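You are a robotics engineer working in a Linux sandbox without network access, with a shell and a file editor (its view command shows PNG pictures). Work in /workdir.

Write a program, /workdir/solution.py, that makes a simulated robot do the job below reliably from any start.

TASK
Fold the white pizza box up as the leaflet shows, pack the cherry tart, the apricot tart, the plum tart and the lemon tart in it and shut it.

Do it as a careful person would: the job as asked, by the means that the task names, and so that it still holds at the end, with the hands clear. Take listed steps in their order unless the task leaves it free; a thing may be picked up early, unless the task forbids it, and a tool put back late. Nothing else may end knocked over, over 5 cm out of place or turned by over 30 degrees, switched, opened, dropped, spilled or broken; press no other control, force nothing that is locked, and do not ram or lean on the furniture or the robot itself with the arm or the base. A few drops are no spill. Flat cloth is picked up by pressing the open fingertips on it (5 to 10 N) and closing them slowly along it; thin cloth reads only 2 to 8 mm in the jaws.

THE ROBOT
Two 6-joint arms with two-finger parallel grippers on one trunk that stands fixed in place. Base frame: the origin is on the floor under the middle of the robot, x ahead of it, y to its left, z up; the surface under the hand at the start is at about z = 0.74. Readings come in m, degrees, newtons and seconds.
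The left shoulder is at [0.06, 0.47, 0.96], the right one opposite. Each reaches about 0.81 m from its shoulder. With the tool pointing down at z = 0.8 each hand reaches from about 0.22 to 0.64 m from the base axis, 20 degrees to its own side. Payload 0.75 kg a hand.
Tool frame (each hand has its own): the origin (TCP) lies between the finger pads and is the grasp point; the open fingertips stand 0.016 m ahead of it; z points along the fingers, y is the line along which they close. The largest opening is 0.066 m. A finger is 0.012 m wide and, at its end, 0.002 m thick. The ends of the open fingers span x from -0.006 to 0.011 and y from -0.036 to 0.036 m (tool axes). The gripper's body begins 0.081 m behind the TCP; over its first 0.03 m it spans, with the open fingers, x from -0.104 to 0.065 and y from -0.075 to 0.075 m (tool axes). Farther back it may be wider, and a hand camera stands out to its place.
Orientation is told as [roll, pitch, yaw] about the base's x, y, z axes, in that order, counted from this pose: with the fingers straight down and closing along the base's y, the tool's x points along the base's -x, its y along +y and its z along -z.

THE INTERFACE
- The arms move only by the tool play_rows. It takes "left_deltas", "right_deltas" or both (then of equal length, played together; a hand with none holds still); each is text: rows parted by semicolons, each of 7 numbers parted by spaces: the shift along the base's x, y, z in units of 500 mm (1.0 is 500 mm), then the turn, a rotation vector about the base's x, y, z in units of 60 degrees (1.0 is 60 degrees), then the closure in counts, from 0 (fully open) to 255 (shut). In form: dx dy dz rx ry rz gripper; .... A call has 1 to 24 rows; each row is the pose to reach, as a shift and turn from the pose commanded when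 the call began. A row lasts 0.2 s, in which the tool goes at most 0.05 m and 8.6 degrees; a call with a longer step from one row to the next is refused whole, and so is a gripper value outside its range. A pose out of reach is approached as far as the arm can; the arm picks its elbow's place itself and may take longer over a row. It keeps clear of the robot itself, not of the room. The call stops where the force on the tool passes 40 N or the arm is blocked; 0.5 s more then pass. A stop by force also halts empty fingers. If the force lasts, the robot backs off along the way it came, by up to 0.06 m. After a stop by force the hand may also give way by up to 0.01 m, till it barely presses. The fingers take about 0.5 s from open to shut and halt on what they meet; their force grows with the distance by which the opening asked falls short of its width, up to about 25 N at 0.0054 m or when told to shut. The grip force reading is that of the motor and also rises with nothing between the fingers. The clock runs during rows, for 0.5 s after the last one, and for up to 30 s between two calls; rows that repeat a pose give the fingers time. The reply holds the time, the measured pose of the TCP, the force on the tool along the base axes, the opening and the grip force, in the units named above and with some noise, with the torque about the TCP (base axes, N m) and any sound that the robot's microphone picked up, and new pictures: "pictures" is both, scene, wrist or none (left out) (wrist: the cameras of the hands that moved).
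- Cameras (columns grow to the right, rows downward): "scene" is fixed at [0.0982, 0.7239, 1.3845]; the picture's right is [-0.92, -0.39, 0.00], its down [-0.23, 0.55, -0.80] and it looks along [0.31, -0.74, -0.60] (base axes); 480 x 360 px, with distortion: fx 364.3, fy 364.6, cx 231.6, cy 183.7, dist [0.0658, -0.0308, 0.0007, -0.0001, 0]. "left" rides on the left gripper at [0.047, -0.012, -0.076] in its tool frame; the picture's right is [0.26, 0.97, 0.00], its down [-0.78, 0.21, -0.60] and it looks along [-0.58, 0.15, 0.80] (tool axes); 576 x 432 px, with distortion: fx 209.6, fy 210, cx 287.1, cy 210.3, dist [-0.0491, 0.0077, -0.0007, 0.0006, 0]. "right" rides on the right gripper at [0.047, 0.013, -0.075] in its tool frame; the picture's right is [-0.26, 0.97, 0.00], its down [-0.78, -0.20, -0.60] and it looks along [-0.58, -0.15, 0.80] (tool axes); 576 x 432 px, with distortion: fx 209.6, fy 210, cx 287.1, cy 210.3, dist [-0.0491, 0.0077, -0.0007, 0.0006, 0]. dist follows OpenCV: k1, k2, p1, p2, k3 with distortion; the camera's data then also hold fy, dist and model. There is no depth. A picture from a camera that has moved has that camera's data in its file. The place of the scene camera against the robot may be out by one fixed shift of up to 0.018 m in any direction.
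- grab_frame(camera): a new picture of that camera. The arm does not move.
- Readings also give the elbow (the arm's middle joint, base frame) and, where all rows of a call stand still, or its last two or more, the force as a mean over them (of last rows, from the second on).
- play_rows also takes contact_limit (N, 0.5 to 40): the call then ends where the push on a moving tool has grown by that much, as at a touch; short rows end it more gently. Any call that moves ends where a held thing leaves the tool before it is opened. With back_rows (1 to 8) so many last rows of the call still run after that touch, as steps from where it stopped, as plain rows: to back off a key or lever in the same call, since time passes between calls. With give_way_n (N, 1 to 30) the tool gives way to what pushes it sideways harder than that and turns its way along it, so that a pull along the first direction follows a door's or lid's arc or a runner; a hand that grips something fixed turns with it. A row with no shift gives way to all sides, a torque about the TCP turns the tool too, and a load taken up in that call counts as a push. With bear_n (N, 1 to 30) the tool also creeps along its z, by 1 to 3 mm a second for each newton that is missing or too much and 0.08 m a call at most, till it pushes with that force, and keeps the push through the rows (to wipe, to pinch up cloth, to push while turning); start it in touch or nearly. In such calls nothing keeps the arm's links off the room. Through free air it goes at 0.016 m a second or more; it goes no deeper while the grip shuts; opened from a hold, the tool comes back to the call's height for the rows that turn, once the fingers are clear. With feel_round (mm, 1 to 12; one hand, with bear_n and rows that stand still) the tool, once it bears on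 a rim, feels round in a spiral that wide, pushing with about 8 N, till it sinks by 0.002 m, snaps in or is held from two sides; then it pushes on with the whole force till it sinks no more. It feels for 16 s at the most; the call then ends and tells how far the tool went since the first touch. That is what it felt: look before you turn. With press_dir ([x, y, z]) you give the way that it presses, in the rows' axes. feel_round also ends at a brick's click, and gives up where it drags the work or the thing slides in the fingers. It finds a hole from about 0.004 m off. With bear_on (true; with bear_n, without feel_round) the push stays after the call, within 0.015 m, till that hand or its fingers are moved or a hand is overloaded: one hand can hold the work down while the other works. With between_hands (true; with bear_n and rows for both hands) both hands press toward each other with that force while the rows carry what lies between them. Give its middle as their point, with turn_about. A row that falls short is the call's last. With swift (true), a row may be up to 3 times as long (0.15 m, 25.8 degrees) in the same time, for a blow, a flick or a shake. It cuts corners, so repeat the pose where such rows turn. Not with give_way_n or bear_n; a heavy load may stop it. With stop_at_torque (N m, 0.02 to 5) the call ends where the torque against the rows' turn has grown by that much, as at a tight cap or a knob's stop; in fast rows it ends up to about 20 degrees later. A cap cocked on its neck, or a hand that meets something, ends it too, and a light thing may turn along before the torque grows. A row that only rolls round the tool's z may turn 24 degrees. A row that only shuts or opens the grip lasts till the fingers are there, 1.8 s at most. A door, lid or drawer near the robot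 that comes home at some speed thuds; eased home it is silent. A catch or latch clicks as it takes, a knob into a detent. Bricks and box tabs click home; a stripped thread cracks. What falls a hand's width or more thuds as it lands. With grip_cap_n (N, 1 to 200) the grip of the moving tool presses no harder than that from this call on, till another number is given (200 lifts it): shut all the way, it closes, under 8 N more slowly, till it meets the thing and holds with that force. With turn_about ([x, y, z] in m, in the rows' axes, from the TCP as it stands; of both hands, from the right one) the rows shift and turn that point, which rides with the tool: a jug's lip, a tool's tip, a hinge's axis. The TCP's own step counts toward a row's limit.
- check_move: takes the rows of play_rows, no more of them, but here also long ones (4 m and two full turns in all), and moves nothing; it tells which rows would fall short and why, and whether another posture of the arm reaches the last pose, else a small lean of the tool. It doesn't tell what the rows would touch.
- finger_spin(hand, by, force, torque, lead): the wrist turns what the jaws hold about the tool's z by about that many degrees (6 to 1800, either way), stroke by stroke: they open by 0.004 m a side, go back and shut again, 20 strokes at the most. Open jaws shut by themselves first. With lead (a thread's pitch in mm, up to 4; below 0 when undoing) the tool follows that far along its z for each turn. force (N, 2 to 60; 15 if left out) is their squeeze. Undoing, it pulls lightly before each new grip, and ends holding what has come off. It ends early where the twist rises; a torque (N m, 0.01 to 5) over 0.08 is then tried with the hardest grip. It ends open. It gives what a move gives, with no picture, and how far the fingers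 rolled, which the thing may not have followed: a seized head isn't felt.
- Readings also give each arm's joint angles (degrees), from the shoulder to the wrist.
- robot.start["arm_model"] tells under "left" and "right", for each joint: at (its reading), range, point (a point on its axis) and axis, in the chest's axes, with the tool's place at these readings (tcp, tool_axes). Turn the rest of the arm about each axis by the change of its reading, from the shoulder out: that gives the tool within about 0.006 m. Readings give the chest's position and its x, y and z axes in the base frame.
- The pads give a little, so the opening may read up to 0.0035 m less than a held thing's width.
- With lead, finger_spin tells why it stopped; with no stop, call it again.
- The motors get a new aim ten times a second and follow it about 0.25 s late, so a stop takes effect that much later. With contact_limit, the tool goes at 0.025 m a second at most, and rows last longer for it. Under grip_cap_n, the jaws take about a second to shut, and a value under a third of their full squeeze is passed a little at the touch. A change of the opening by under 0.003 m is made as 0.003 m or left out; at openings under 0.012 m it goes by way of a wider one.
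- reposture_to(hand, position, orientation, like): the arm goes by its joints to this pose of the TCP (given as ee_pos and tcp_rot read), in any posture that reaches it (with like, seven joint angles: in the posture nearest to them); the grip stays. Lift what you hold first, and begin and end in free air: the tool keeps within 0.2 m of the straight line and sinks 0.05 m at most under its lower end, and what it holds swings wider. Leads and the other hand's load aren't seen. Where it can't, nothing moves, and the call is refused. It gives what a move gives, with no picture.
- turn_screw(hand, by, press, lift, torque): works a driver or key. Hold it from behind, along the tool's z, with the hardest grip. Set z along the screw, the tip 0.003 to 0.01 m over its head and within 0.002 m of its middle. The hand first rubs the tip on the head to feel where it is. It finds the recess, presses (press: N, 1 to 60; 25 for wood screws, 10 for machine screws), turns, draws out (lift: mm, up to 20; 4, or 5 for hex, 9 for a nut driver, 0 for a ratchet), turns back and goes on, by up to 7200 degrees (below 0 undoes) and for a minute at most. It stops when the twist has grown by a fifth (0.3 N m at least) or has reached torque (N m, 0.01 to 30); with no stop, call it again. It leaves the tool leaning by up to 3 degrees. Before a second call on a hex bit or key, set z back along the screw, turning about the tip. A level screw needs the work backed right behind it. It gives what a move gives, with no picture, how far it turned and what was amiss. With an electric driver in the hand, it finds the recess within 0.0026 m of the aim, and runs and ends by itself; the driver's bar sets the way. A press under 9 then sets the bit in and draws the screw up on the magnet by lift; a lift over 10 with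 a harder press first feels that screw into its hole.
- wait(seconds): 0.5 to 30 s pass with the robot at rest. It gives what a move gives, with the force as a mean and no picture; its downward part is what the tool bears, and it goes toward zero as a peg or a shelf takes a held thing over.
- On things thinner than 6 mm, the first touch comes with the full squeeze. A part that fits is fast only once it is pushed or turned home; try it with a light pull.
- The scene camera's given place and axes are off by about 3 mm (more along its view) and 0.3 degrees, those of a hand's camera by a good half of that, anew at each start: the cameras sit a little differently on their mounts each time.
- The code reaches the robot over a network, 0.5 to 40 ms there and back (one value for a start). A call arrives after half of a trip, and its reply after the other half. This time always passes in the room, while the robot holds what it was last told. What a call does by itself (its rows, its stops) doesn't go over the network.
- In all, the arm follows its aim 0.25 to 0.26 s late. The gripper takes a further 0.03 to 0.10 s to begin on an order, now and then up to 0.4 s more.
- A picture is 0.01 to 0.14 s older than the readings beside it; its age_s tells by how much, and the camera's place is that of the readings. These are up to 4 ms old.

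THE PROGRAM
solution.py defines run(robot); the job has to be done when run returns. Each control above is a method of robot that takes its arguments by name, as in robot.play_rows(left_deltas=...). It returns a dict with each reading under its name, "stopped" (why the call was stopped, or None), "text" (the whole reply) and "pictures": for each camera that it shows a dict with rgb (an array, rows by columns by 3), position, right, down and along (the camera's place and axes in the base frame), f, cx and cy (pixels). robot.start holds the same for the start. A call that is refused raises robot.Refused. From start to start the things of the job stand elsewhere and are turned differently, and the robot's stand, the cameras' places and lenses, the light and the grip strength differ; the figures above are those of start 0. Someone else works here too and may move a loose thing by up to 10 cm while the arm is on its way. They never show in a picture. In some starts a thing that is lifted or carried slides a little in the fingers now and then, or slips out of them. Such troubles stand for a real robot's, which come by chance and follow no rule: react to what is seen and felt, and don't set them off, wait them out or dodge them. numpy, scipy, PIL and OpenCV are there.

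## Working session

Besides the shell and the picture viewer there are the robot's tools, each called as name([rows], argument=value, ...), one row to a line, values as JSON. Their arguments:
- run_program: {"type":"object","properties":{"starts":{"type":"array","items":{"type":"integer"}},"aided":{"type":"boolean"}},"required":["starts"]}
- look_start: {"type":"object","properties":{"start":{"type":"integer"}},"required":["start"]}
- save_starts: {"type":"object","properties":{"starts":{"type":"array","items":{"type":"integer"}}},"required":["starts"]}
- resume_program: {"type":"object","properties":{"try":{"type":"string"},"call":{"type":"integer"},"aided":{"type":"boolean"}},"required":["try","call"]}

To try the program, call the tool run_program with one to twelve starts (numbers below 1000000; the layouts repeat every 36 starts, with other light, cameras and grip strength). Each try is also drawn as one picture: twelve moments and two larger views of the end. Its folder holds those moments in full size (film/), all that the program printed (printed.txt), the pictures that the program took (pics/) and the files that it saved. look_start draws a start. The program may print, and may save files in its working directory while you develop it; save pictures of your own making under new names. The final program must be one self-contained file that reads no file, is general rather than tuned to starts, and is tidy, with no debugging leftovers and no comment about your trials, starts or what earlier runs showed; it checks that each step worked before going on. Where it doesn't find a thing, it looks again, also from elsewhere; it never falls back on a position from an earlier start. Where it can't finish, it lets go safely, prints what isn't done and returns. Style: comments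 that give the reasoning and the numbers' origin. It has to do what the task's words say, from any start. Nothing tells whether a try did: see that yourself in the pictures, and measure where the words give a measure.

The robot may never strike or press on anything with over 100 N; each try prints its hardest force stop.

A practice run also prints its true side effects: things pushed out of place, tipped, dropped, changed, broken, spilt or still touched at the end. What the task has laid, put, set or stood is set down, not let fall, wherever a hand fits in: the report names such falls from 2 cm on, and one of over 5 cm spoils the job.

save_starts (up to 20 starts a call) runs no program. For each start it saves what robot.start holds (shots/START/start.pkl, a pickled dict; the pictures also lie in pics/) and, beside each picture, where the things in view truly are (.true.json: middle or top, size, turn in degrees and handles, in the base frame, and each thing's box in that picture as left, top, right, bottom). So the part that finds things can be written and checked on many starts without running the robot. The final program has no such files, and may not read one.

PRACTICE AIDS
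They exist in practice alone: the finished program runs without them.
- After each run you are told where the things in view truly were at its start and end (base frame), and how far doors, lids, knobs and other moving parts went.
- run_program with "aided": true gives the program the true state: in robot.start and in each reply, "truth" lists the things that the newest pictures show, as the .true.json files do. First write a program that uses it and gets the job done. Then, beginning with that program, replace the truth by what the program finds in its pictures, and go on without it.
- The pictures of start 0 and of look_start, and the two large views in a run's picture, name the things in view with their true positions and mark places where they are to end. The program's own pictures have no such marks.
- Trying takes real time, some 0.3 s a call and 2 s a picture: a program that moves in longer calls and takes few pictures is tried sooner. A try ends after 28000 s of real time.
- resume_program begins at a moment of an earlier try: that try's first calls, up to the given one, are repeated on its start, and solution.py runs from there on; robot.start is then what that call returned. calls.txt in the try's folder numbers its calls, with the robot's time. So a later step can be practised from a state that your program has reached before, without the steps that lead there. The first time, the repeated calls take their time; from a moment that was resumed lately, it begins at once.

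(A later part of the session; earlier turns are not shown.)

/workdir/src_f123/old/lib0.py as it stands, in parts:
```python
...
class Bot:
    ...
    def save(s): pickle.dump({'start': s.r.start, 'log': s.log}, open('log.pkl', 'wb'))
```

```bash
cd /workdir && cat src/p3_see.py
```

```text
# ---------------------------------------------------------------------------------------------
# Seeing. One Kalman filter holds the errors of both arms and of the scene camera, the place of
# the box and the angle of each fold. Every picture corrects it by the card's edges.

def block(xs, ys, zs):
    return np.array([(x, y, z) for x in xs for y in ys for z in zs]) * MM


def finger_corners(width, s):
    """Corners of a finger in the tool frame: a wedge that thickens toward its root."""
    w = width / 2 / MM
    levels = [((-0.5, 9.5), (0, 2.5), 16), ((-12, 25), (2, 21), -36), ((-17, 32), (3, 25), -49), ((-19, 27), (4, 26), -68)]
    return np.vstack([block(xs, [s * (w + y) for y in ys], [z]) for xs, ys, z in levels])


def arm_solids(arm):
    """Corner points of convex solids that cover an arm: those that its own camera may see, and the rest."""
    p, R, _, points = arm.true_pose(arm.q)
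    jaws = [finger_corners(arm.width, s) for s in SIDES]
    if arm.opening == 0 and arm.width > 30 * MM:        # a tart is between them
        jaws.append(block((-22, 28), (-28, 28), (0, 22)))
    body = [block((-35, 35), (-70, 70), (-70, -125)), block((-110, 65), (-25, 25), (-75, -135)),
            block((-35, 35), (-35, 35), (-125, -225))]
    cube = block((-45, 45), (-45, 45), (-45, 45))
    links = [np.vstack([points[a] + cube, points[b] + cube]) for a, b in ((0, 1), (1, 2), (2, 4))]
    return [solid @ R.T + p for solid in jaws] + links[:2], [solid @ R.T + p for solid in body] + links[2:]


# The robot's own shelf, just over the table; in short lengths, since a long one bends in the lens
SHELF = [block((50, 178), (y, y + 110), (765, 810)) for y in range(-550, 550, 110)]
CELL = 3 * MM       # PLAN is a grid over all of the table that the arms can reach
PLAN = np.stack(np.meshgrid(np.arange(0.08, 0.82, CELL), np.arange(-0.74, 0.74, CELL), indexing="ij"), 2)


class View:
    """One picture with its lens; the camera's pose comes from the filter."""

    def __init__(self, picture, arm=None):
        self.arm = arm
        self.rgb = cv2.GaussianBlur(picture["rgb"].astype(np.float32), (0, 0), 0.7)
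        self.shade = np.log(self.rgb.mean(2) + 12)
        self.warmth = (self.rgb[..., 0] - self.rgb[..., 2]) / (self.rgb.sum(2) + 30)
        self.focal = np.array([picture["f"], picture.get("fy", picture["f"])])
        self.centre = np.array([picture["cx"], picture["cy"]])
        self.dist = np.array(picture.get("dist", np.zeros(5)), float)
        axes = Rotation.from_matrix(np.column_stack([picture[k] for k in ("right", "down", "along")])).as_matrix()
        self.told = np.array(picture["position"], float), axes
        self.eye, self.axes = self.told
        if arm:
            self.q, (p, R) = arm.q.copy(), arm.reading
            self.mount = R.T @ (self.eye - p), R.T @ axes

    def project(self, points):
        """Pixels of points, and whether each lies before the camera and in the picture."""
        local = (points - self.eye) @ self.axes
        xy = local[:, :2] / np.maximum(local[:, 2:], 0.004)
        r2 = (xy ** 2).sum(1, keepdims=True)
        k1, k2, p1, p2, k3 = self.dist
        r = np.minimum(r2, 3.5 if self.arm else 1.0)    # the lens model holds only so far out
        cross = 2 * xy[:, :1] * xy[:, 1:]
        tangential = (r2 == r) * (cross * [p1, p2] + (r + 2 * xy ** 2) * [p2, p1])
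        pixels = (xy * (1 + r * (k1 + r * (k2 + r * k3))) + tangential) * self.focal + self.centre
        inside = (pixels > 3).all(1) & (pixels < np.array(self.shade.shape[::-1]) - 4).all(1)
        return pixels, inside & (local[:, 2] > 0.02)

    def plan(self, level, *layers):
        """Layers of the picture as they lie on a level plane (PLAN), and where that is in sight."""
        pixels, seen = self.project(np.column_stack([PLAN.reshape(-1, 2), np.full(PLAN.size // 2, level)]))
        pixels = pixels.astype(np.float32).reshape(PLAN.shape)
        hidden, *layers = (cv2.remap(layer, pixels, None, cv2.INTER_LINEAR) for layer in (self.hidden, *layers))
        steep = np.linalg.norm(PLAN - self.eye[:2], axis=2) < 2.5 * (self.eye[2] - level)
        return seen.reshape(steep.shape) & steep & (hidden == 0), *layers

    def hide(self, solids):
        """Mark the pixels behind these solids as unusable."""
        mask = np.zeros(self.shade.shape, np.uint8)
        for corners in solids:
            depth = (corners - self.eye) @ self.axes[:, 2] - 0.005
            a, b = np.nonzero((depth[:, None] > 0) & (depth[None] <= 0))
            cuts = corners[a] + (corners[b] - corners[a]) * (depth[a] / (depth[a] - depth[b]))[:, None]
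            front = np.vstack([corners[depth > 0], cuts])
            if len(front) > 2:
                # straight edges bend in the lens, so points between the corners count too
                between = np.vstack([(front[:, None] * t + front[None] * (1 - t)).reshape(-1, 3) for t in (0.25, 0.5)])
                pixels = np.clip(self.project(between)[0], -20000, 20000)
                cv2.fillConvexPoly(mask, cv2.convexHull(pixels.astype(np.int32)), 1)
        if self.arm:
            mask[int(0.8 * len(mask)):] = 1             # the finger rail
        self.hidden = cv2.dilate(mask, np.ones((11, 11) if self.arm else (5, 5), np.uint8))

    def across(self, points, along):
        """Pixels, image normals, and pixels per metre across lines through these points."""
        pixels, seen = self.project(points)
        slopes = np.stack([(self.project(points + 1e-4 * e)[0] - pixels) / 1e-4 for e in np.eye(3)], 2)
        tangent = np.einsum("nij,nj->ni", slopes, along)
        normal = tangent[:, ::-1] * [1, -1] / (np.linalg.norm(tangent, axis=1)[:, None] + 1e-9)
        return pixels, seen, normal, np.einsum("ni,nij->nj", normal, slopes), np.linalg.norm(tangent, axis=1)

    def profiles(self, pixels, normal, half):
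        """Brightness (log) and warmth across lines in half-pixel steps, and where they may be used."""
        steps = np.arange(-half, half + 0.1, 0.5)
        rows, cols = (pixels[:, i:i + 1] + normal[:, i:i + 1] * steps for i in (1, 0))
        shade, warmth = (sum(map_coordinates(layer, [rows + d * normal[:, :1], cols - d * normal[:, 1:]], order=1,
                                             mode="nearest") for d in (-2, 0, 2)) / 3
                         for layer in (self.shade, self.warmth))
        return steps, shade, warmth, map_coordinates(self.hidden, [rows, cols], order=0, cval=1) == 0


def peak(steps, score, strength):
    """Place of the best-scoring crest in each row of strengths, refined on a parabola."""
    a, b, c = strength[:, :-2], strength[:, 1:-1], strength[:, 2:]
    score = score[:, 1:-1] * (b >= a) * (b >= c)
    best = np.arange(len(score)), score.argmax(1)
    shift = 0.25 * (a - c)[best] / np.minimum((a - 2 * b + c)[best], -1e-9)
    return steps[1:-1][best[1]] + np.clip(shift, -0.25, 0.25), score[best] > 0


ARM_STATE = {"left": slice(0, 30), "right": slice(30, 60)}
SCENE, PLACE, TILT, FOLDS = slice(60, 66), slice(66, 69), slice(69, 72), slice(72, 72 + len(NAMES))
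SIZE = FOLDS.stop
YAW = TILT.start + 2
VAGUE = 12              # a fold in more doubt than this (degrees) is looked for, not just corrected
# A finger's outline as its camera sees it, from and to (tool frame, y outward from the pad):
# its end, its far ridge and its near ridge. Measured in pictures.
FINGER_LINES = np.array([[(8, -0.3, 16), (1, -0.3, 16)], [(-1.7, 0, 13), (-7.7, 1.5, -4)],
                         [(8.7, 6, 13), (13.3, 9.8, -4)]]) * MM


class World:
    def __init__(self, start):
        self.x = np.zeros(SIZE)
        self.x[PLACE.start + 2] = TABLE + CARD / 2
        self.P = np.diag(np.r_[ARM_SPREAD, ARM_SPREAD, [10 * MM] * 3, [0.3 * DEG] * 3, 0.02, 0.02, 0.3 * MM,
                               0.05 * DEG, 0.05 * DEG, 3 * DEG, [0.2 * DEG] * len(NAMES)] ** 2)
        self.arms = {hand: Arm(hand, start, self.x[ARM_STATE[hand]]) for hand in HANDS}
        self.locked = False             # whether the front wall's tabs are in their slots

    # ---- the box as now believed

    @property
    def sense(self):
        """1 with the lid to the robot's left. With -1 the box's frame is mirrored, so that
        its x still points away from the robot and the hands merely swap their parts."""
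        return 1 if np.cos(self.x[YAW]) > 0 else -1

    def box_axes(self):
        return turn(UP * self.x[YAW]) * [self.sense, 1, 1]

    def at(self, x, y, z=0.0):
        """Base-frame point for millimetres in the box's frame, z counted from the table."""
        return np.r_[self.x[PLACE][:2], TABLE] + self.towards(x, y, z) * MM

    def towards(self, x, y, z=0.0):
        return self.box_axes() @ np.array([x, y, z], float)

    def local(self, point):
        return self.box_axes().T @ (point - self.at(0, 0)) / MM

    def angle(self, name):
        return self.x[FOLDS][NAMES.index(name)] / DEG

    def doubt(self, name):
        k = FOLDS.start + NAMES.index(name)
        return np.sqrt(self.P[k, k]) / DEG

    def frames(self, **angles):
        folds = self.x[FOLDS].copy()
        for name, angle in angles.items():
            folds[NAMES.index(name)] = angle * DEG
        return panel_frames(turn(np.r_[self.x[TILT][:2], 0]) @ self.box_axes(), self.x[PLACE], folds)

    def corners(self):
        """The corners of each panel as it now stands."""
        return [np.c_[PANELS[name][3], np.zeros(len(PANELS[name][3]))] @ R.T + t for name, (R, t) in self.frames().items()]

    def top(self):
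        """Height of the box's highest corner over the table (mm)."""
        return (np.vstack(self.corners())[:, 2].max() - TABLE) / MM

    def reset(self, k, value, spread):
        self.x[k] = value
        self.P[k, :] = self.P[:, k] = 0
        self.P[k, k] = spread ** 2

    def expect(self, name, angle, spread):
        self.reset(FOLDS.start + NAMES.index(name), angle * DEG, spread * DEG)

    def lock(self):
        self.locked = True
        for name, angle in LOCKED_FOLDS.items():
            self.expect(name, angle, 0.3)

    def forget_play(self, arm):
        for k in np.arange(SIZE)[ARM_STATE[arm.name]][PLAY]:
            self.reset(k, 0, JOINT_PLAY)

    def loosen(self, shift, x=0, y=0):
        """Allow for the box having slid by (x, y), give or take shift (mm), for its raised folds
        having crept, and for the joints' play."""
        self.x[PLACE] += self.towards(x, y) * MM
        spread = np.zeros(SIZE)
        spread[PLACE][:2], spread[YAW] = shift * MM, shift / 3 * DEG
        spread[FOLDS] = [DEG * (self.angle(name) > 3 and self.doubt(name) < 3 and not (self.locked and name in LOCKED_FOLDS))
                         for name in NAMES]
        for state in ARM_STATE.values():
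            spread[state][PLAY] = JOINT_PLAY / 3
        self.P += np.diag(spread ** 2)

    # ---- cameras

    def view(self, name, picture):
        view = View(picture, self.arms.get(name))
        self.aim(view)
        solids = list(SHELF)
        for hand, arm in self.arms.items():
            ahead, behind = arm_solids(arm)
            solids += ahead if hand == name else ahead + behind
        view.hide(solids)
        return view

    def aim(self, view):
        """Set the view's true pose; return how its shift and turn follow the state."""
        by_state = np.zeros((6, SIZE))
        if view.arm is None:
            view.eye, view.axes = view.told[0] + self.x[SCENE][:3], turn(self.x[SCENE][3:]) @ view.told[1]
            by_state[:, SCENE] = np.eye(6)
            return by_state
        arm, e = view.arm, view.arm.errors
        p, R, axes, points = arm.true_pose(view.q)
        view.eye, view.axes = p + R @ (view.mount[0] + e[EYE_SHIFT]), R @ turn(e[EYE_TURN]) @ view.mount[1]
        J = by_state[:, ARM_STATE[arm.name]]
        J[:, ZERO] = J[:, PLAY] = np.vstack([np.cross(axes, view.eye - points).T, axes.T])
        J[:, FLEX] = J[:, ZERO] * levers(p, R, axes, points)
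        J[:3, FOOT_SHIFT], J[:3, EYE_SHIFT], J[3:, EYE_TURN] = np.eye(3), R, R
        J[:, FOOT_TURN] = np.vstack([-skew(view.eye - points[0]), np.eye(3)])
        return by_state

    # ---- measuring

    def marks_in(self, view, frames, chosen):
        """Those of the chosen marks that this view should show, and what each should look like."""
        if self.angle("top") + self.angle("inner") > 170:
            chosen = chosen & ~MARK_IN_HEM
        panel, kind = MARK_PANEL[chosen], MARK_KIND[chosen]
        Rs, ts = (np.array([frames[name][i] for name in NAMES]) for i in (0, 1))
        R = Rs[panel]
        points = np.einsum("nij,nj->ni", R, MARK_POINT[chosen]) + ts[panel]
        out, face = np.einsum("nij,nj->ni", R, MARK_OUT[chosen]), R[:, :, 2]
        _, seen, normal, slope, stretch = view.across(points, np.cross(face, out))
        scale = np.linalg.norm(slope, axis=1) + 1e-9
        facing = (slope * out).sum(1) / scale
        normal, slope = (v * np.where(facing < 0, -1, 1)[:, None] for v in (normal, slope))
        back = view.eye - points
        thick = (slope * face).sum(1) * CARD            # pixels that the cut covers
        band = (kind == FLUTED) & ((back * out).sum(1) > 0) & (np.abs(thick) > 2.5)
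        # a band is seen even edge-on, so its line of sight is tried a little clear of the card
        seen &= (band | (np.abs(facing) > 0.08)) & (
            first_hit(frames, view.eye, points + out * MM * band[:, None])[1] > np.linalg.norm(back, axis=1) - 4 * MM)
        # white card ends at the face that lies farther out in the picture; at a brown cut, at the nearer face
        nearer = points + face * (np.sign((back * face).sum(1)) * CARD / 2)[:, None]
        rim = points + face * (np.sign(thick) * CARD / 2)[:, None]
        beyond = slope / scale[:, None] ** 2
        behind = first_hit(frames, view.eye, rim + 1.5 * beyond)[0]
        level = (behind >= 0) & (np.abs((Rs[behind, :, 2] * face).sum(1)) > 0.97)
        line = (kind == SLOT) | (kind == HINGE) & level
        clear = (behind < 0) & (first_hit(frames, view.eye, rim + 5 * beyond)[0] < 0) & ~line & ~band
        step = (behind >= 0) & ~level & ~line & ~band
        near_face = line | step & (kind == HINGE) | (kind == FLUTED)
        points = np.where(band[:, None], points, np.where(near_face[:, None], nearer, rim))
        # beyond x = 0.63 the white leaflet or the wall may lie behind an edge, so that it needn't show
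        ground = view.eye[:2] - back[:, :2] * ((view.eye[2] - TABLE) / np.maximum(back[:, 2], 1e-6))[:, None]
        dark = (ground[:, 0] < 0.63) & (np.abs(ground[:, 1]) < 0.6)
        marks = dict(panel=panel, points=points, pixels=view.project(points)[0], normal=normal, slope=slope,
                     clear=clear, band=band, slot=kind == SLOT, line=line, sure=clear | band | (kind == SLOT),
                     due=clear & dark | band | (kind == SLOT),
                     weight=np.minimum(1.0, stretch * 5.5 * MM / 7))    # crowded marks repeat one another
        return {key: value[seen & (clear | band | line | step)] for key, value in marks.items()}

    def strengths(self, view, marks, half):
        """How much each place across the marks looks as it should; 1 is the least that counts."""
        steps, shade, warmth, usable = view.profiles(marks["pixels"], marks["normal"], half + 4)
        fall = -2 * gaussian_filter1d(shade, 1.5, axis=1, order=1)
        dip, ridge = (gaussian_filter1d(v - v.mean(1, keepdims=True), 5, axis=1, order=2, truncate=5) * 25
                      for v in (shade, -warmth))
        clear, band, slot, line = (marks[key][:, None] for key in ("clear", "band", "slot", "line"))
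        # card is over twice as bright as the table; folds and creases differ by a few per cent
        strength = np.select([clear, band, slot, line], [fall / 0.06, ridge / 0.012, dip / 0.05, dip / 0.008],
                             np.abs(fall) / 0.012)
        strength[~marks["sure"][:, None] & (gaussian_filter1d(np.abs(fall), 4, axis=1) > 0.07)] = 0
        return steps[8:-8], strength[:, 8:-8] * usable[:, 8:-8], usable[:, 8:-8]

    def jacobian(self, view, frames, marks):
        """Change of each mark's place across its line with the state."""
        points, slope = marks["points"], marks["slope"]
        H = -np.hstack([slope, np.cross(points - view.eye, slope)]) @ self.aim(view)
        H[:, PLACE], H[:, TILT] = slope, np.cross(points - self.x[PLACE], slope)
        for k, name in enumerate(NAMES[1:], 1):
            (R, t), (_, point, axis, _) = frames[name], PANELS[name]
            lever = np.cross(points - R @ point - t, slope) @ (R @ axis) * self.sense
            H[:, FOLDS.start + k] = MOVED_BY[marks["panel"], k] * lever
        return H

    def vague(self):
        return np.sqrt(np.diag(self.P)[FOLDS]) > VAGUE * DEG

    def update(self, views):
        """Fit the state to the views. Returns the share of the card's outline found in place."""
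        start, inverse = self.x.copy(), np.linalg.inv(self.P)
        chosen = ~MOVED_BY[MARK_PANEL][:, self.vague()].any(1)
        # the search band starts as wide as the doubt and narrows to the sharpness of an edge
        for narrow in (1, 0.8, 0.6, 0.45, 0.3, 0.2, 0.12, 0.06, 0, 0):
            frames, information, pull, tally = self.frames(), inverse.copy(), inverse @ (start - self.x), np.zeros(2)
            for view in views:
                self.aim(view)
                marks = self.marks_in(view, frames, chosen)
                if not len(marks["panel"]):
                    continue
                H = self.jacobian(view, frames, marks)
                wide = 1.2 + narrow * np.minimum(np.sqrt(((H @ self.P) * H).sum(1)), 16)
                steps, strength, usable = self.strengths(view, marks, np.ceil(2.5 * wide.max()))
                near = np.exp(-0.5 * (steps / (1.5 * wide[:, None])) ** 2) * (np.abs(steps) < 2.5 * wide[:, None])
                offset, ok = peak(steps, np.sqrt(np.maximum(strength, 0)) * (strength > 1) * near, strength)
                ok &= marks["sure"] | (wide < 4)        # faint lines are mistaken from afar
                noise = np.where(marks["sure"], 1.0, 2.5) * np.maximum(1, wide / 2)
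                weight = ok * marks["weight"] / noise ** 2 / (1 + (offset / wide) ** 2) ** 2
                information += (H * weight[:, None]).T @ H
                pull += H.T @ (weight * offset)
                counted = marks["due"] * usable[:, len(steps) // 2] * marks["weight"]
                tally += (counted * ok * (np.abs(offset) < 2)).sum(), counted.sum()
            self.x += np.linalg.solve(information, pull)
        self.P = np.linalg.inv(information)
        for view in views:
            self.aim(view)
        return tally[0] / max(tally[1], 10)

    def agreement(self, views, frames, chosen):
        """Chosen marks that are found near their place, less half of those that are missing."""
        total = 0.0
        for view in views:
            marks = self.marks_in(view, frames, chosen)
            if len(marks["panel"]):
                _, strength, usable = self.strengths(view, marks, 3)
                found = np.clip(strength.max(1) - 0.5, 0, 1)
                total += (marks["weight"] * usable.all(1) * np.select([marks["due"], marks["sure"]], [1.5 * found - 0.5, found], 0.2 * found - 0.1)).sum()
        return total

    def scan(self, views, name):
        """The angle at which a vague fold best agrees with the views; None if none does."""
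        k = NAMES.index(name)
        others = self.vague() & (np.arange(len(NAMES)) != k)
        chosen = MOVED_BY[MARK_PANEL, k] & ~MOVED_BY[MARK_PANEL][:, others].any(1)
        middle, doubt = self.angle(name), self.doubt(name)
        angles = np.arange(max(-3, middle - 2 * doubt), min(110, middle + 2 * doubt), 2.0)
        scores = np.array([self.agreement(views, self.frames(**{name: angle}), chosen) for angle in angles])
        scores = gaussian_filter1d(scores, 0.7)
        return angles[scores.argmax()] if scores.max() > 1.5 else None

    def fit(self, views):
        """Like update, but vague folds are looked for first, with the box fitted without them."""
        names = [name for name, vague in zip(NAMES, self.vague()) if vague]
        if names:
            before = self.x.copy(), self.P.copy()
            self.update(views)
            found = {}
            for name in names:
                angle = self.scan(views, name)
                if angle is not None:
                    found[name] = angle
                    self.expect(name, angle, 4)
            self.x[:], self.P = before
            for name, angle in found.items():
                self.expect(name, angle, 4)
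        return self.update(views)

    # ---- finding the box afresh

    def likeness(self, view, card):
        """For each cell of PLAN: how well the card's outline would fit with the box shifted there."""
        half = 150
        shape = np.zeros((2 * half + 1,) * 2, np.uint8)
        for corners in self.corners():
            rays = corners - view.eye
            shadow = view.eye + rays * ((TABLE - view.eye[2]) / np.minimum(rays[:, 2], -0.02))[:, None]
            cells = (shadow - self.x[PLACE])[:, 1::-1] / CELL + half
            cv2.fillConvexPoly(shape, np.round(np.clip(cells, -5000, 5000)).astype(np.int32), 1)
        around = cv2.dilate(shape, np.ones((17, 17), np.uint8)) - shape
        template = shape / max(shape.sum(), 1) - around / max(around.sum(), 1)
        return cv2.filter2D(card, -1, template.astype(np.float32), borderType=cv2.BORDER_CONSTANT)

    def search(self, views, turns, reach, blur):
        """Place and yaw, within these turns (degrees) and reach (m) of the present ones, at which
        the bright patch in the views best fits the box. The views may disagree by blur (m)."""
        cards = []
        for view in views:
            seen, shade, warmth = view.plan(TABLE, view.shade, view.warmth)
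            seen &= warmth < np.median(view.warmth) + 0.08      # neither crust nor a wooden floor
            levels = np.clip(shade * 40, 0, 255).astype(np.uint8)
            split = cv2.threshold(levels[seen], 0, 255, cv2.THRESH_OTSU)[0] if seen.any() else 0
            cards.append((np.where(levels > split, 1, -1) * seen).astype(np.float32))
        within = np.linalg.norm(PLAN - self.x[PLACE][:2], axis=2) < reach
        slack = np.ones((2 * int(blur / CELL) + 1,) * 2, np.uint8)
        yaw, results = self.x[YAW], []
        for change in turns:
            self.x[YAW] = yaw + change * DEG
            maps = [self.likeness(view, card) for view, card in zip(views, cards)]
            score = np.where(within, sum(cv2.dilate(m, slack) + m / 2 for m in maps), -np.inf)
            results.append((score.max(), *PLAN.reshape(-1, 2)[score.argmax()], self.x[YAW]))
        self.x[YAW] = yaw
        return max(results)[1:]

    def place(self, x, y, yaw, shift, turned):
        self.reset(PLACE.start, x, shift * MM)
        self.reset(PLACE.start + 1, y, shift * MM)
        self.reset(YAW, yaw, turned * DEG)

    # ---- the fingertips

    def sight_fingertips(self, view):
        """Learn from the outline of the open fingers how the camera sits; False if it doesn't show."""
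        arm, prior = view.arm, self.x.copy()
        lines = np.vstack([FINGER_LINES * [1, s, 1] + [0, s * arm.width / 2, 0] for s in SIDES])
        along = np.repeat(lines[:, 1] - lines[:, 0], 5, 0)
        points = np.repeat(lines[:, 0], 5, 0) + along * np.tile(np.linspace(0.1, 0.9, 5), 6)[:, None]
        inside = np.repeat(lines.reshape(2, -1, 3).mean(1), 15, 0)
        for half in (11, 6, 3, 3):
            self.aim(view)
            p, R = arm.true_pose(view.q)[:2]
            pixels, _, normal, slope, _ = view.across(points @ R.T + p, along @ R.T)
            outward = np.sign(((pixels - view.project(inside @ R.T + p)[0]) * normal).sum(1))
            steps, shade = view.profiles(pixels, normal * outward[:, None], half + 4)[:2]
            rise = gaussian_filter1d(np.exp(shade), 1.5, axis=1, order=1)[:, 8:-8]
            offset, ok = peak(steps[8:-8], rise * (rise > 0.03 * np.exp(shade[:, 8:-8])), rise)
            H = np.zeros((len(points), SIZE))
            H[:, ARM_STATE[arm.name]][:, EYE_SHIFT] = -slope @ R
            H[:, ARM_STATE[arm.name]][:, EYE_TURN] = -np.cross(points @ R.T + p - view.eye, slope) @ R
            noise = np.where(ok, 0.4 + 0.6 * np.abs(offset) / np.sqrt(half), 1e3)
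            gain = self.P @ H.T @ np.linalg.inv(H @ self.P @ H.T + np.diag(noise ** 2))
            self.x[:] = prior + gain @ (offset * outward + H @ (self.x - prior))
        if np.sum(ok & (np.abs(offset) < 0.7)) < 24:
            self.x[:] = prior
            return False
        self.P -= gain @ H @ self.P
        return True


def table_edge(view):
    """The x at which the grey table begins, if the view shows the wooden floor before it; else 0."""
    seen, warmth = view.plan(TABLE, view.warmth)
    x, y = np.moveaxis(PLAN, 2, 0)
    seen &= np.abs(y) < 0.55
    if not seen[x > 0.35].any():
        return 0.0
    # Card is 0.04 warmer than the table, wood 0.13. So is a tart, but that is far shorter than 0.15 m.
    wood = seen & (warmth > np.median(warmth[seen & (x > 0.35)]) + 0.08)
    floor = (wood.sum(1) > np.maximum(0.4 * seen.sum(1), 0.15 / CELL)) & (x[:, 0] < 0.335)
    return (x[:, 0] * floor).max()


# ---- the tarts: dark cups, 56 mm wide and 22 mm high, with a rim of crust round the filling

TART_RADIUS, TART_TOP = 28 * MM, 21 * MM
# In the order of packing: hue of each filling (degrees, the table taken as grey), the log of its
# red against that of its crust, and its saturation; and by how much these vary.
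FILLINGS = {"cherry": (2, -0.37, 0.8), "apricot": (28, 0.06, 0.87), "plum": (-8, -0.85, 0.48), "lemon": (47, 0.08, 0.8)}
FILLING_SPREAD = np.array([10, 0.2, 0.1])


def ring(inner, outer):
    radius = np.hypot(*np.mgrid[-15:16, -15:16]) * CELL
    weights = np.clip(np.minimum(radius - inner, outer - radius) / CELL + 0.5, 0, 1)
    return (weights / weights.sum()).astype(np.float32)


def colour_of(filling, crust, table):
    """The figures of FILLINGS from these pixels. The glaze shines, so only the least blue quarter counts."""
    plain = filling[np.argsort(filling[:, 2])[:len(filling) // 4 + 1]].mean(0)
    red, green, blue = tint = plain / table
    return np.array([np.degrees(np.arctan2(np.sqrt(3) * (green - blue), 2 * red - green - blue)),
                     np.log((plain[0] + 8) / (np.median(crust[:, 0]) + 8)), np.ptp(tint) / tint.max()])


def find_tarts(view, level=TABLE):
    """name -> (middle, its spread in m) of the tarts standing on this level that the view shows."""
    seen, warmth, rgb = view.plan(level + TART_TOP, view.warmth, view.rgb)
    if not seen.any():
        return {}
    crust = np.clip((warmth - np.median(warmth[seen]) - 0.05) / 0.1, 0, 1)
    kernels = ring(21 * MM, TART_RADIUS), ring(TART_RADIUS + MM, 36 * MM), ring(6 * MM, 15 * MM)
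    shares = [np.maximum(cv2.filter2D(seen.astype(np.float32), -1, k), 1e-3) for k in kernels]
    rim, around = (cv2.filter2D(crust * seen, -1, kernels[k]) / shares[k] for k in (0, 1))
    score = (rim - around) * (np.minimum.reduce(shares) > 0.55)
    peaks = (score > 0.5) & (score == cv2.dilate(score, np.ones((15, 15), np.uint8)))
    guesses, found = [], {}
    for i, j in np.argwhere(peaks[2:-2, 2:-2]) + 2:
        near = slice(i - 2, i + 3), slice(j - 2, j + 3)
        weights = np.maximum(score[near] - 0.7 * score[i, j], 0)
        middle = np.einsum("ij,ijk->k", weights, PLAN[near]) / weights.sum()
        # an error of aim grows with the distance and with the slant of the view
        slanted = np.sum((np.r_[middle, level] - view.eye) ** 2) / (view.eye[2] - level)
        spread = MM + (0.02 if view.arm else 0.006) * slanted / shares[0][i, j] ** 2
        if spread < 16 * MM:
            radius = np.linalg.norm(PLAN - PLAN[i, j], axis=2) / MM
            colour = colour_of(*(rgb[seen & (radius > a) & (radius < b)] for a, b in ((5, 19), (21, 27))), np.median(rgb[seen], 0))
            guesses += [(np.linalg.norm((colour - usual) / FILLING_SPREAD), name, middle, spread) for name, usual in FILLINGS.items()]
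    for unlike, name, middle, spread in sorted(guesses, key=lambda guess: guess[0]):
        if unlike < 6 and name not in found and all(middle is not other for other, _ in found.values()):
            found[name] = middle, spread
    return found
```

```bash
cd /workdir && sed -n 175,334p src/p4_move.py; cat w/lib.py | head -80; python3 - <<'E'
from PIL import Image
d='runs/123_start52/pics/'
ims=[Image.open(d+n+'.png').convert('RGB') for n in ('000_scene','000_left','000_right','007_scene','008_left','009_right')]
W=Image.new('RGB',(576*3,432*2))
for i,im in enumerate(ims): W.paste(im,(576*(i%3),432*(i//3)))
W.save('w/f52.png')
E
```

```text
        arm.goal, arm.way, arm.sent, arm.push = q, way, (p, R), np.zeros(3)
        self.rig.check(reply, [self])

    def park(self):
        """Wait out at the side, high over the tarts and looking down on them."""
        self.rise(self.world.top() + 50)
        self.fly(self.reaching(np.array([0.43, self.side * 0.43]), 260, 0))

    def withdraw(self):
        """Let go of whatever is held or pressed, and draw back along the fingers. They open
        fully, the lower one staying at its height: a wall canted between them would hang on."""
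        here, opening = self.here(), FULL_WIDTH if self.width > 1 else 0
        path = [here.opened(width).raised(abs(here.axes[2, 1]) * max(width - self.width, 0) / 2)
                for width in np.linspace(self.width, opening, 5)[1:]]
        pose, self.pin, self.tart = path[-1], 0, None
        self.move(*path, pose, pose.raised(3), stride=10, cap=FULL_GRIP)
        if self.height < 90:
            self.move(pose.raised(3).backed(45), stride=15)
            self.rise(110)

    def hold(self, x, y, lean, newtons):
        """Pin the box's floor to the table with the shut fingertips."""
        if self.pin:
            return
        self.fly(self.pose(x, y, 120, lean))
        self.arrive(self.pose(x, y, 70, lean), self.pose(x, y, 13, lean))
        self.move(self.pose(x, y, CARD / MM, lean).pressing(6), stride=5)
        self.move(self.here().pressing(newtons), stride=5)
        self.pin = newtons

    def unhold(self):
        if self.pin:
            self.pin = 0
            self.move(self.here(), self.here().raised(100), stride=20)


class Rig:
    """Both hands, the cameras, and what they have shown."""

    def __init__(self, robot):
        self.robot = robot
        self.world = World(robot.start)
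        self.hands = {name: Hand(self, name) for name in HANDS}
        self.tarts = {}                 # name -> (middle, its spread)
        self.clicks = 0
        self.setbacks = 0               # failed tries at the step in hand
        self.edge = 0.0                 # x at which the table begins

    def call(self, control, **arguments):
        try:
            reply = getattr(self.robot, control)(**arguments)
        except self.robot.Refused as refusal:
            raise Refusal(f"the robot refused a move: {refusal}") from None
        for arm in self.world.arms.values():
            arm.read(reply)
        self.clicks += str(reply.get("heard")).count("click")
        return reply

    def check(self, reply, moved):
        """Raise Failed if the call was cut short; False if only the card has slid from the fingers.

        A stop slackens both arms, so a hand that pins the box has to press anew.
        """
        if not reply["stopped"] and "out of reach" not in reply["text"]:
            return True
        harmless = "left the tool" in str(reply["stopped"]) and not any(hand.tart for hand in moved)
        for hand in self.hands.values():
            if hand in moved or reply["stopped"]:
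                (hand.arm.slacken if harmless and hand in moved else hand.arm.halt)(np.array(reply[hand.name + "_wrist_force"]))
        for hand in self.hands.values():
            if hand.pin and hand not in moved:
                hand.move(hand.here().pressing(hand.pin), stride=5)
        if not harmless:
            raise Failed(reply["stopped"] or "a row fell short")
        return False

    def move(self, paths, stride=30, cap=None):
        """Play the paths (hand -> poses) together; the shorter one waits at its end.

        Each joint is led by its friction while it turns. The lead is taken back in two last
        rows, so that a hand at rest presses with just what its lag is worth.
        """
        tracks = {hand: hand.track(path, stride) for hand, path in paths.items()}
        for hand in tracks:
            hand.arm.way = np.zeros(6)
        rows = [{hand: hand.arm.command(*track[min(i, len(track) - 1)], gliding=i <= len(track)) for hand, track in tracks.items()}
                for i in range(max(map(len, tracks.values())) + 2)]
        while rows:
            rows = self.play(rows, cap)

    def play(self, aims, cap):
        """Make one call toward these aims (hand -> place, axes, opening); return those left over."""
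        last, rows = {hand: hand.arm.sent for hand in aims[0]}, []
        for aim in aims:
            parts = int(max(steps_apart(last[hand], aim[hand], 0.048, 8.3 * DEG) for hand in aim)) + 1
            rows += [{hand: (*between(last[hand], aim[hand], k / parts), aim[hand][2]) for hand in aim} for k in range(1, parts + 1)]
            last = aim
        arguments, count = {} if cap is None else {"grip_cap_n": cap}, min(len(rows), 24)
        for hand in last:
            p0, R0 = hand.arm.sent
            arguments[hand.name + "_deltas"] = "; ".join(
                " ".join(f"{v:.6f}" for v in np.r_[(p - p0) / 0.5, turn_of(R @ R0.T) / (60 * DEG)])
                + f" {np.clip(255 * (1 - opening / FULL_WIDTH), 0, 255):.0f}" for p, R, opening in (row[hand] for row in rows[:count]))
        reply = self.call("play_rows", **arguments)
        for hand in last:
            hand.arm.sent = rows[count - 1][hand][:2]
        if self.check(reply, last):
            return rows[count:]
        stop = re.search(r"row (\d+)", reply["stopped"])
        return rows[min(int(stop[1]) if stop else count, len(rows) - 1):]

    def views(self, *cameras):
        return [self.world.view(name, self.robot.grab_frame(camera=name)["pictures"][name]) for name in cameras]

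    def note_tarts(self, views):
        """A sighting replaces what is known if it is sharper, or if the tart has plainly moved.
        From afar two fillings may look alike; of two names for one place the sharper one counts."""
        if any(hand.tart for hand in self.hands.values()):
            return                      # it would be taken for one on the table beyond it
        for view in views:
            for name, (middle, spread) in find_tarts(view).items():
                rivals = [other for other, (place, _) in self.tarts.items() if other != name and np.linalg.norm(place - middle) < 35 * MM]
                known, doubt = self.tarts.get(name, (middle, np.inf))
                if (spread < doubt or np.linalg.norm(middle - known) > 2 * (spread + doubt)) and all(
                        spread < self.tarts[other][1] for other in rivals):
                    self.tarts[name] = middle, spread
                    for other in rivals:
                        del self.tarts[other]

    def fit_best(self, views, doubts, enough=1.0):
        """Fit what is believed to the views, anew after each of these ways of doubting it, until
        a fit is good enough. Keep the best one if it is a right one, and tell whether it is."""
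        world, fits = self.world, []
        x, P = world.x.copy(), world.P.copy()
        for doubt in doubts:
            world.x[:], world.P = x, P.copy()
            doubt()
            fits.append((world.fit(views), world.x.copy(), world.P))
            if fits[-1][0] > enough:
                break
        share, *best = max(fits, key=lambda fit: fit[0])
        world.x[:], world.P = best if share > FITTING else (x, P)
        for view in views:
            world.aim(view)
        if share > FITTING:
            self.note_tarts(views)
        return share > FITTING

    def observe(self, *cameras, earlier=(), slid=4):
        """Take pictures and correct what is believed, by them and by views taken just before;
        slid is how far the box is expected to have slid since it was last seen (mm)."""
        views = [*earlier, *self.views(*cameras)]
        doubts = [(slid, 0, 0), (3 * slid, 0, 0)] + [(2 * slid, x * slid, y * slid) for x, y in ((0, 3), (0, -3), (3, 0), (-3, 0))]
        if not self.fit_best(views, [partial(self.world.loosen, *doubt) for doubt in doubts], 0.84):
            raise Failed("the box is not where it was")
        return views

    def locate(self, views, guesses, shift):
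        """Whether the box is found within about shift (mm) of one of the guesses (x, y, yaw)."""
        return self.fit_best(views, [partial(self.world.place, *guess, shift, 3) for guess in guesses])
import glob,pickle,json,time,sys
src=''.join(open(f).read() for f in sorted(glob.glob('/workdir/src/p[1-6]_*.py')))
exec(compile(src,'parts','exec'))
np.set_printoptions(precision=2, suppress=True, linewidth=200)
def shot(s):
    S=pickle.load(open(f'/workdir/shots/{s}/start.pkl','rb')); T={}
    for f in glob.glob(f'/workdir/shots/{s}/pics/*.true.json'):
        for t in json.load(open(f))['things']: T[t['name']]=t
    return S,T
def load(run):
    d=sorted(glob.glob('/workdir/runs/%s*'%run))[0]; D=pickle.load(open(d+'/log.pkl','rb')); D['dir']=d
    if 'arm_model' not in D['start'] or D.get('base'):
        D['start0']=next(iter(pickle.load(open(d+'/checks.pkl','rb')).values()))['start']
    else: D['start0']=D['start']
    return D
def world_at(D,n):
    """World with the state that was logged at absolute call n, and arms as last read."""
    L=D['log']; i=n-D.get('base',0)-1
    W=World(D['start0']); st=L[i]['state']; W.x[:]=st['x']
    if st['P'] is not None: W.P=st['P'].astype(float); W.P=(W.P+W.P.T)/2+1e-12*np.eye(len(W.P))
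    rep=next((e['rep'] for e in L[i::-1] if 'left_ee_pos' in e['rep']),D['start'])
    for h,a in W.arms.items(): a.read(rep)
    return W
def views_at(D,W,*ns):
    return [W.view(k,p) for n in ns for k,p in D['log'][n-D.get('base',0)-1]['rep']['pictures'].items()]
def draw(W,v,sc=2,frames=None):
    im=(255*(np.clip(v.rgb,0,255)/255)**0.75).astype(np.uint8)[:,:,::-1]; im=cv2.resize(im,None,fx=sc,fy=sc,interpolation=cv2.INTER_CUBIC)
    m=W.marks_in(v,frames or W.frames(),np.ones(len(MARK_PANEL),bool))
    for p,c,b,s in zip(m['pixels'],m['clear'],m['band'],m['sure']):
        cv2.circle(im,tuple(np.round((p+0.5)*sc-0.5).astype(int)),1,(0,255,0) if c else (0,128,255) if b else (255,0,255) if s else (255,128,0),-1)
    return im
```

View /workdir/w/sheet.png

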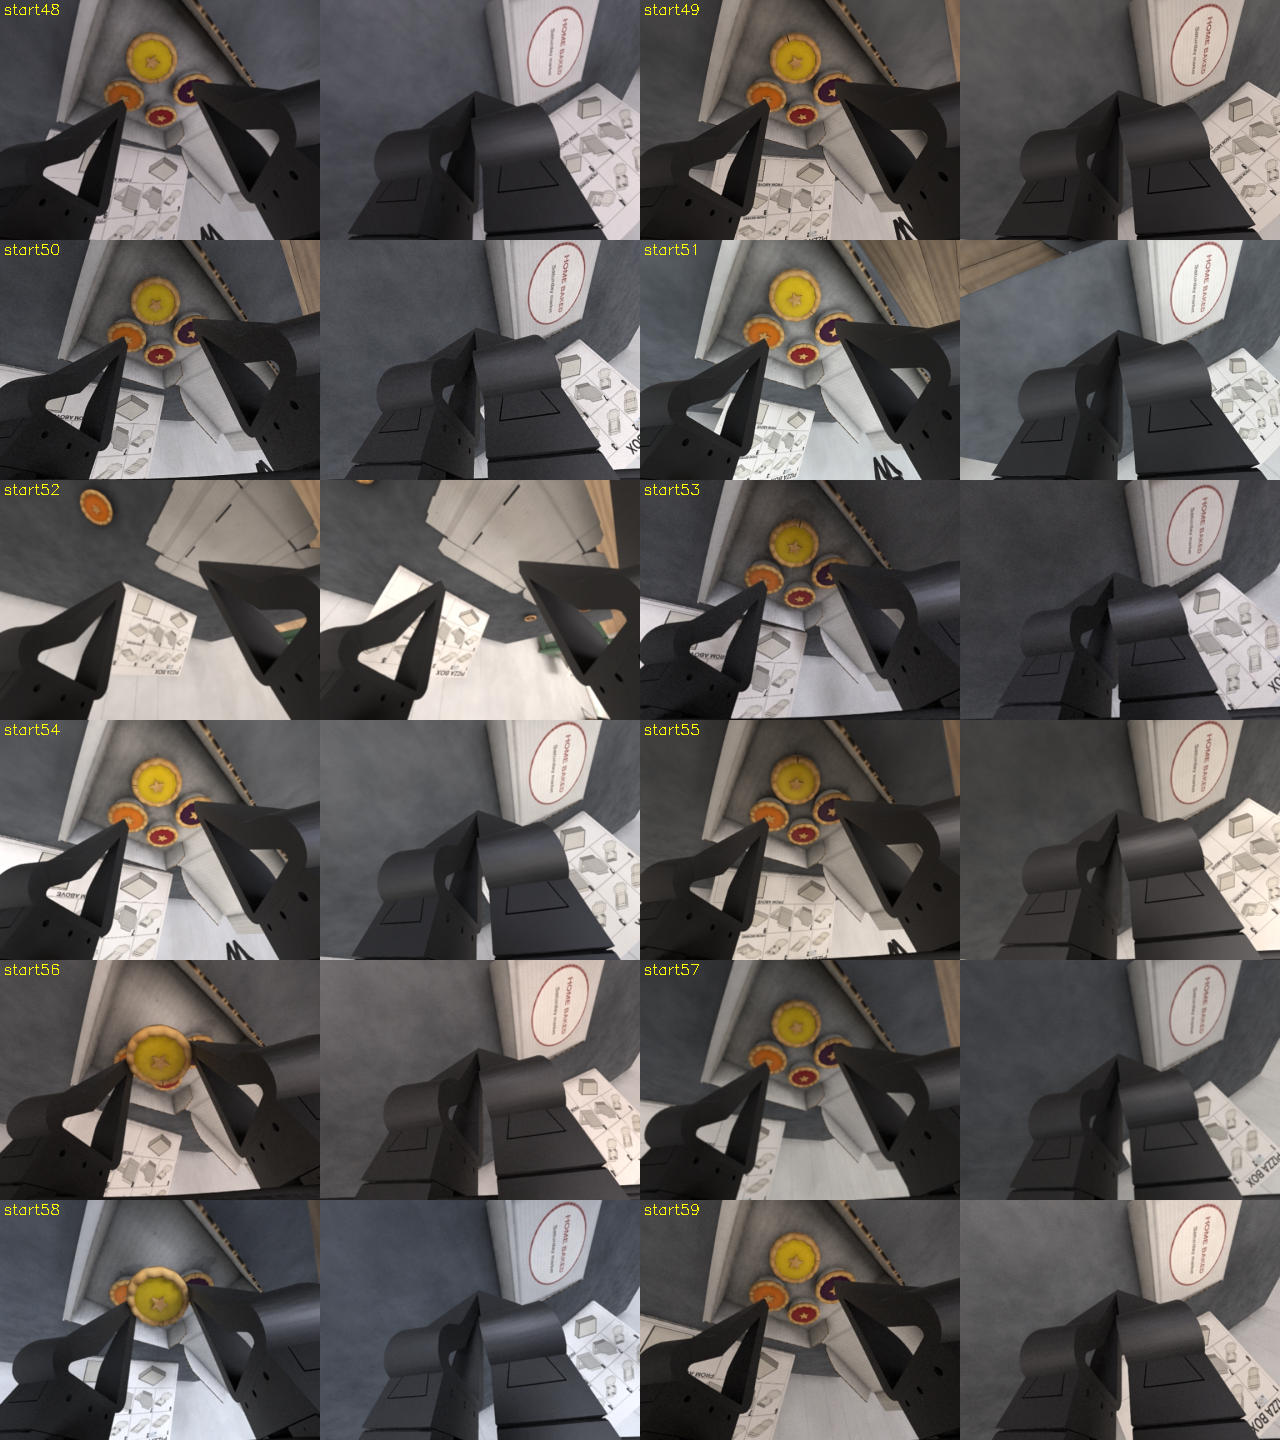

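View /workdir/w/f52.png

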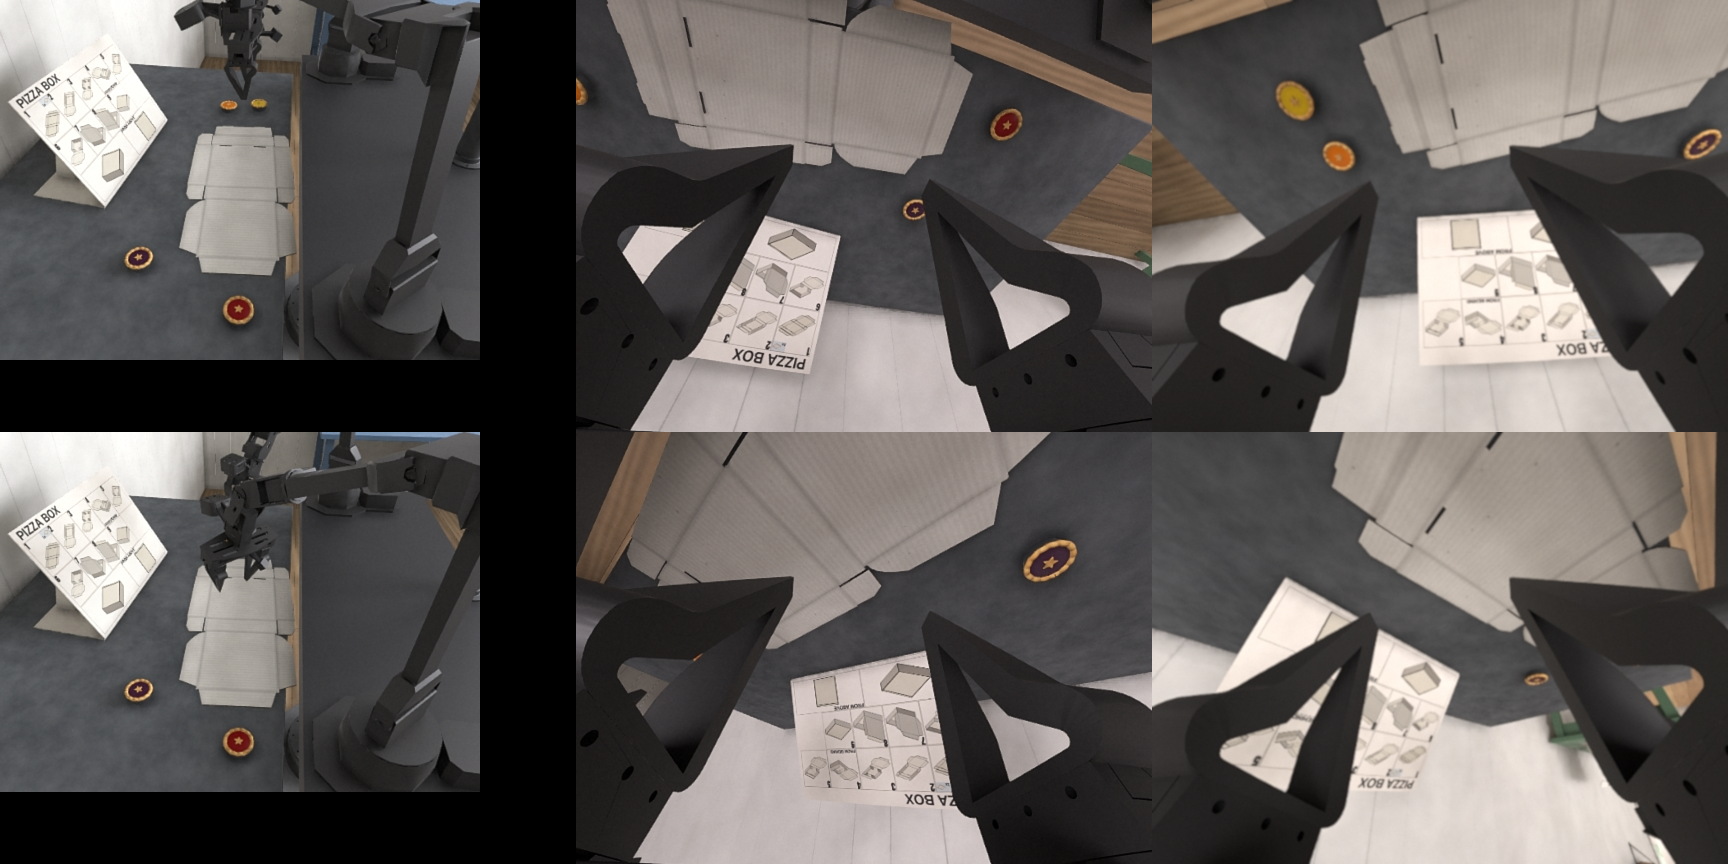

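save_starts(starts=[52])

```text
shots/52: start.pkl, pics/000_scene.true.json, pics/000_right.true.json, pics/000_left.true.json
```

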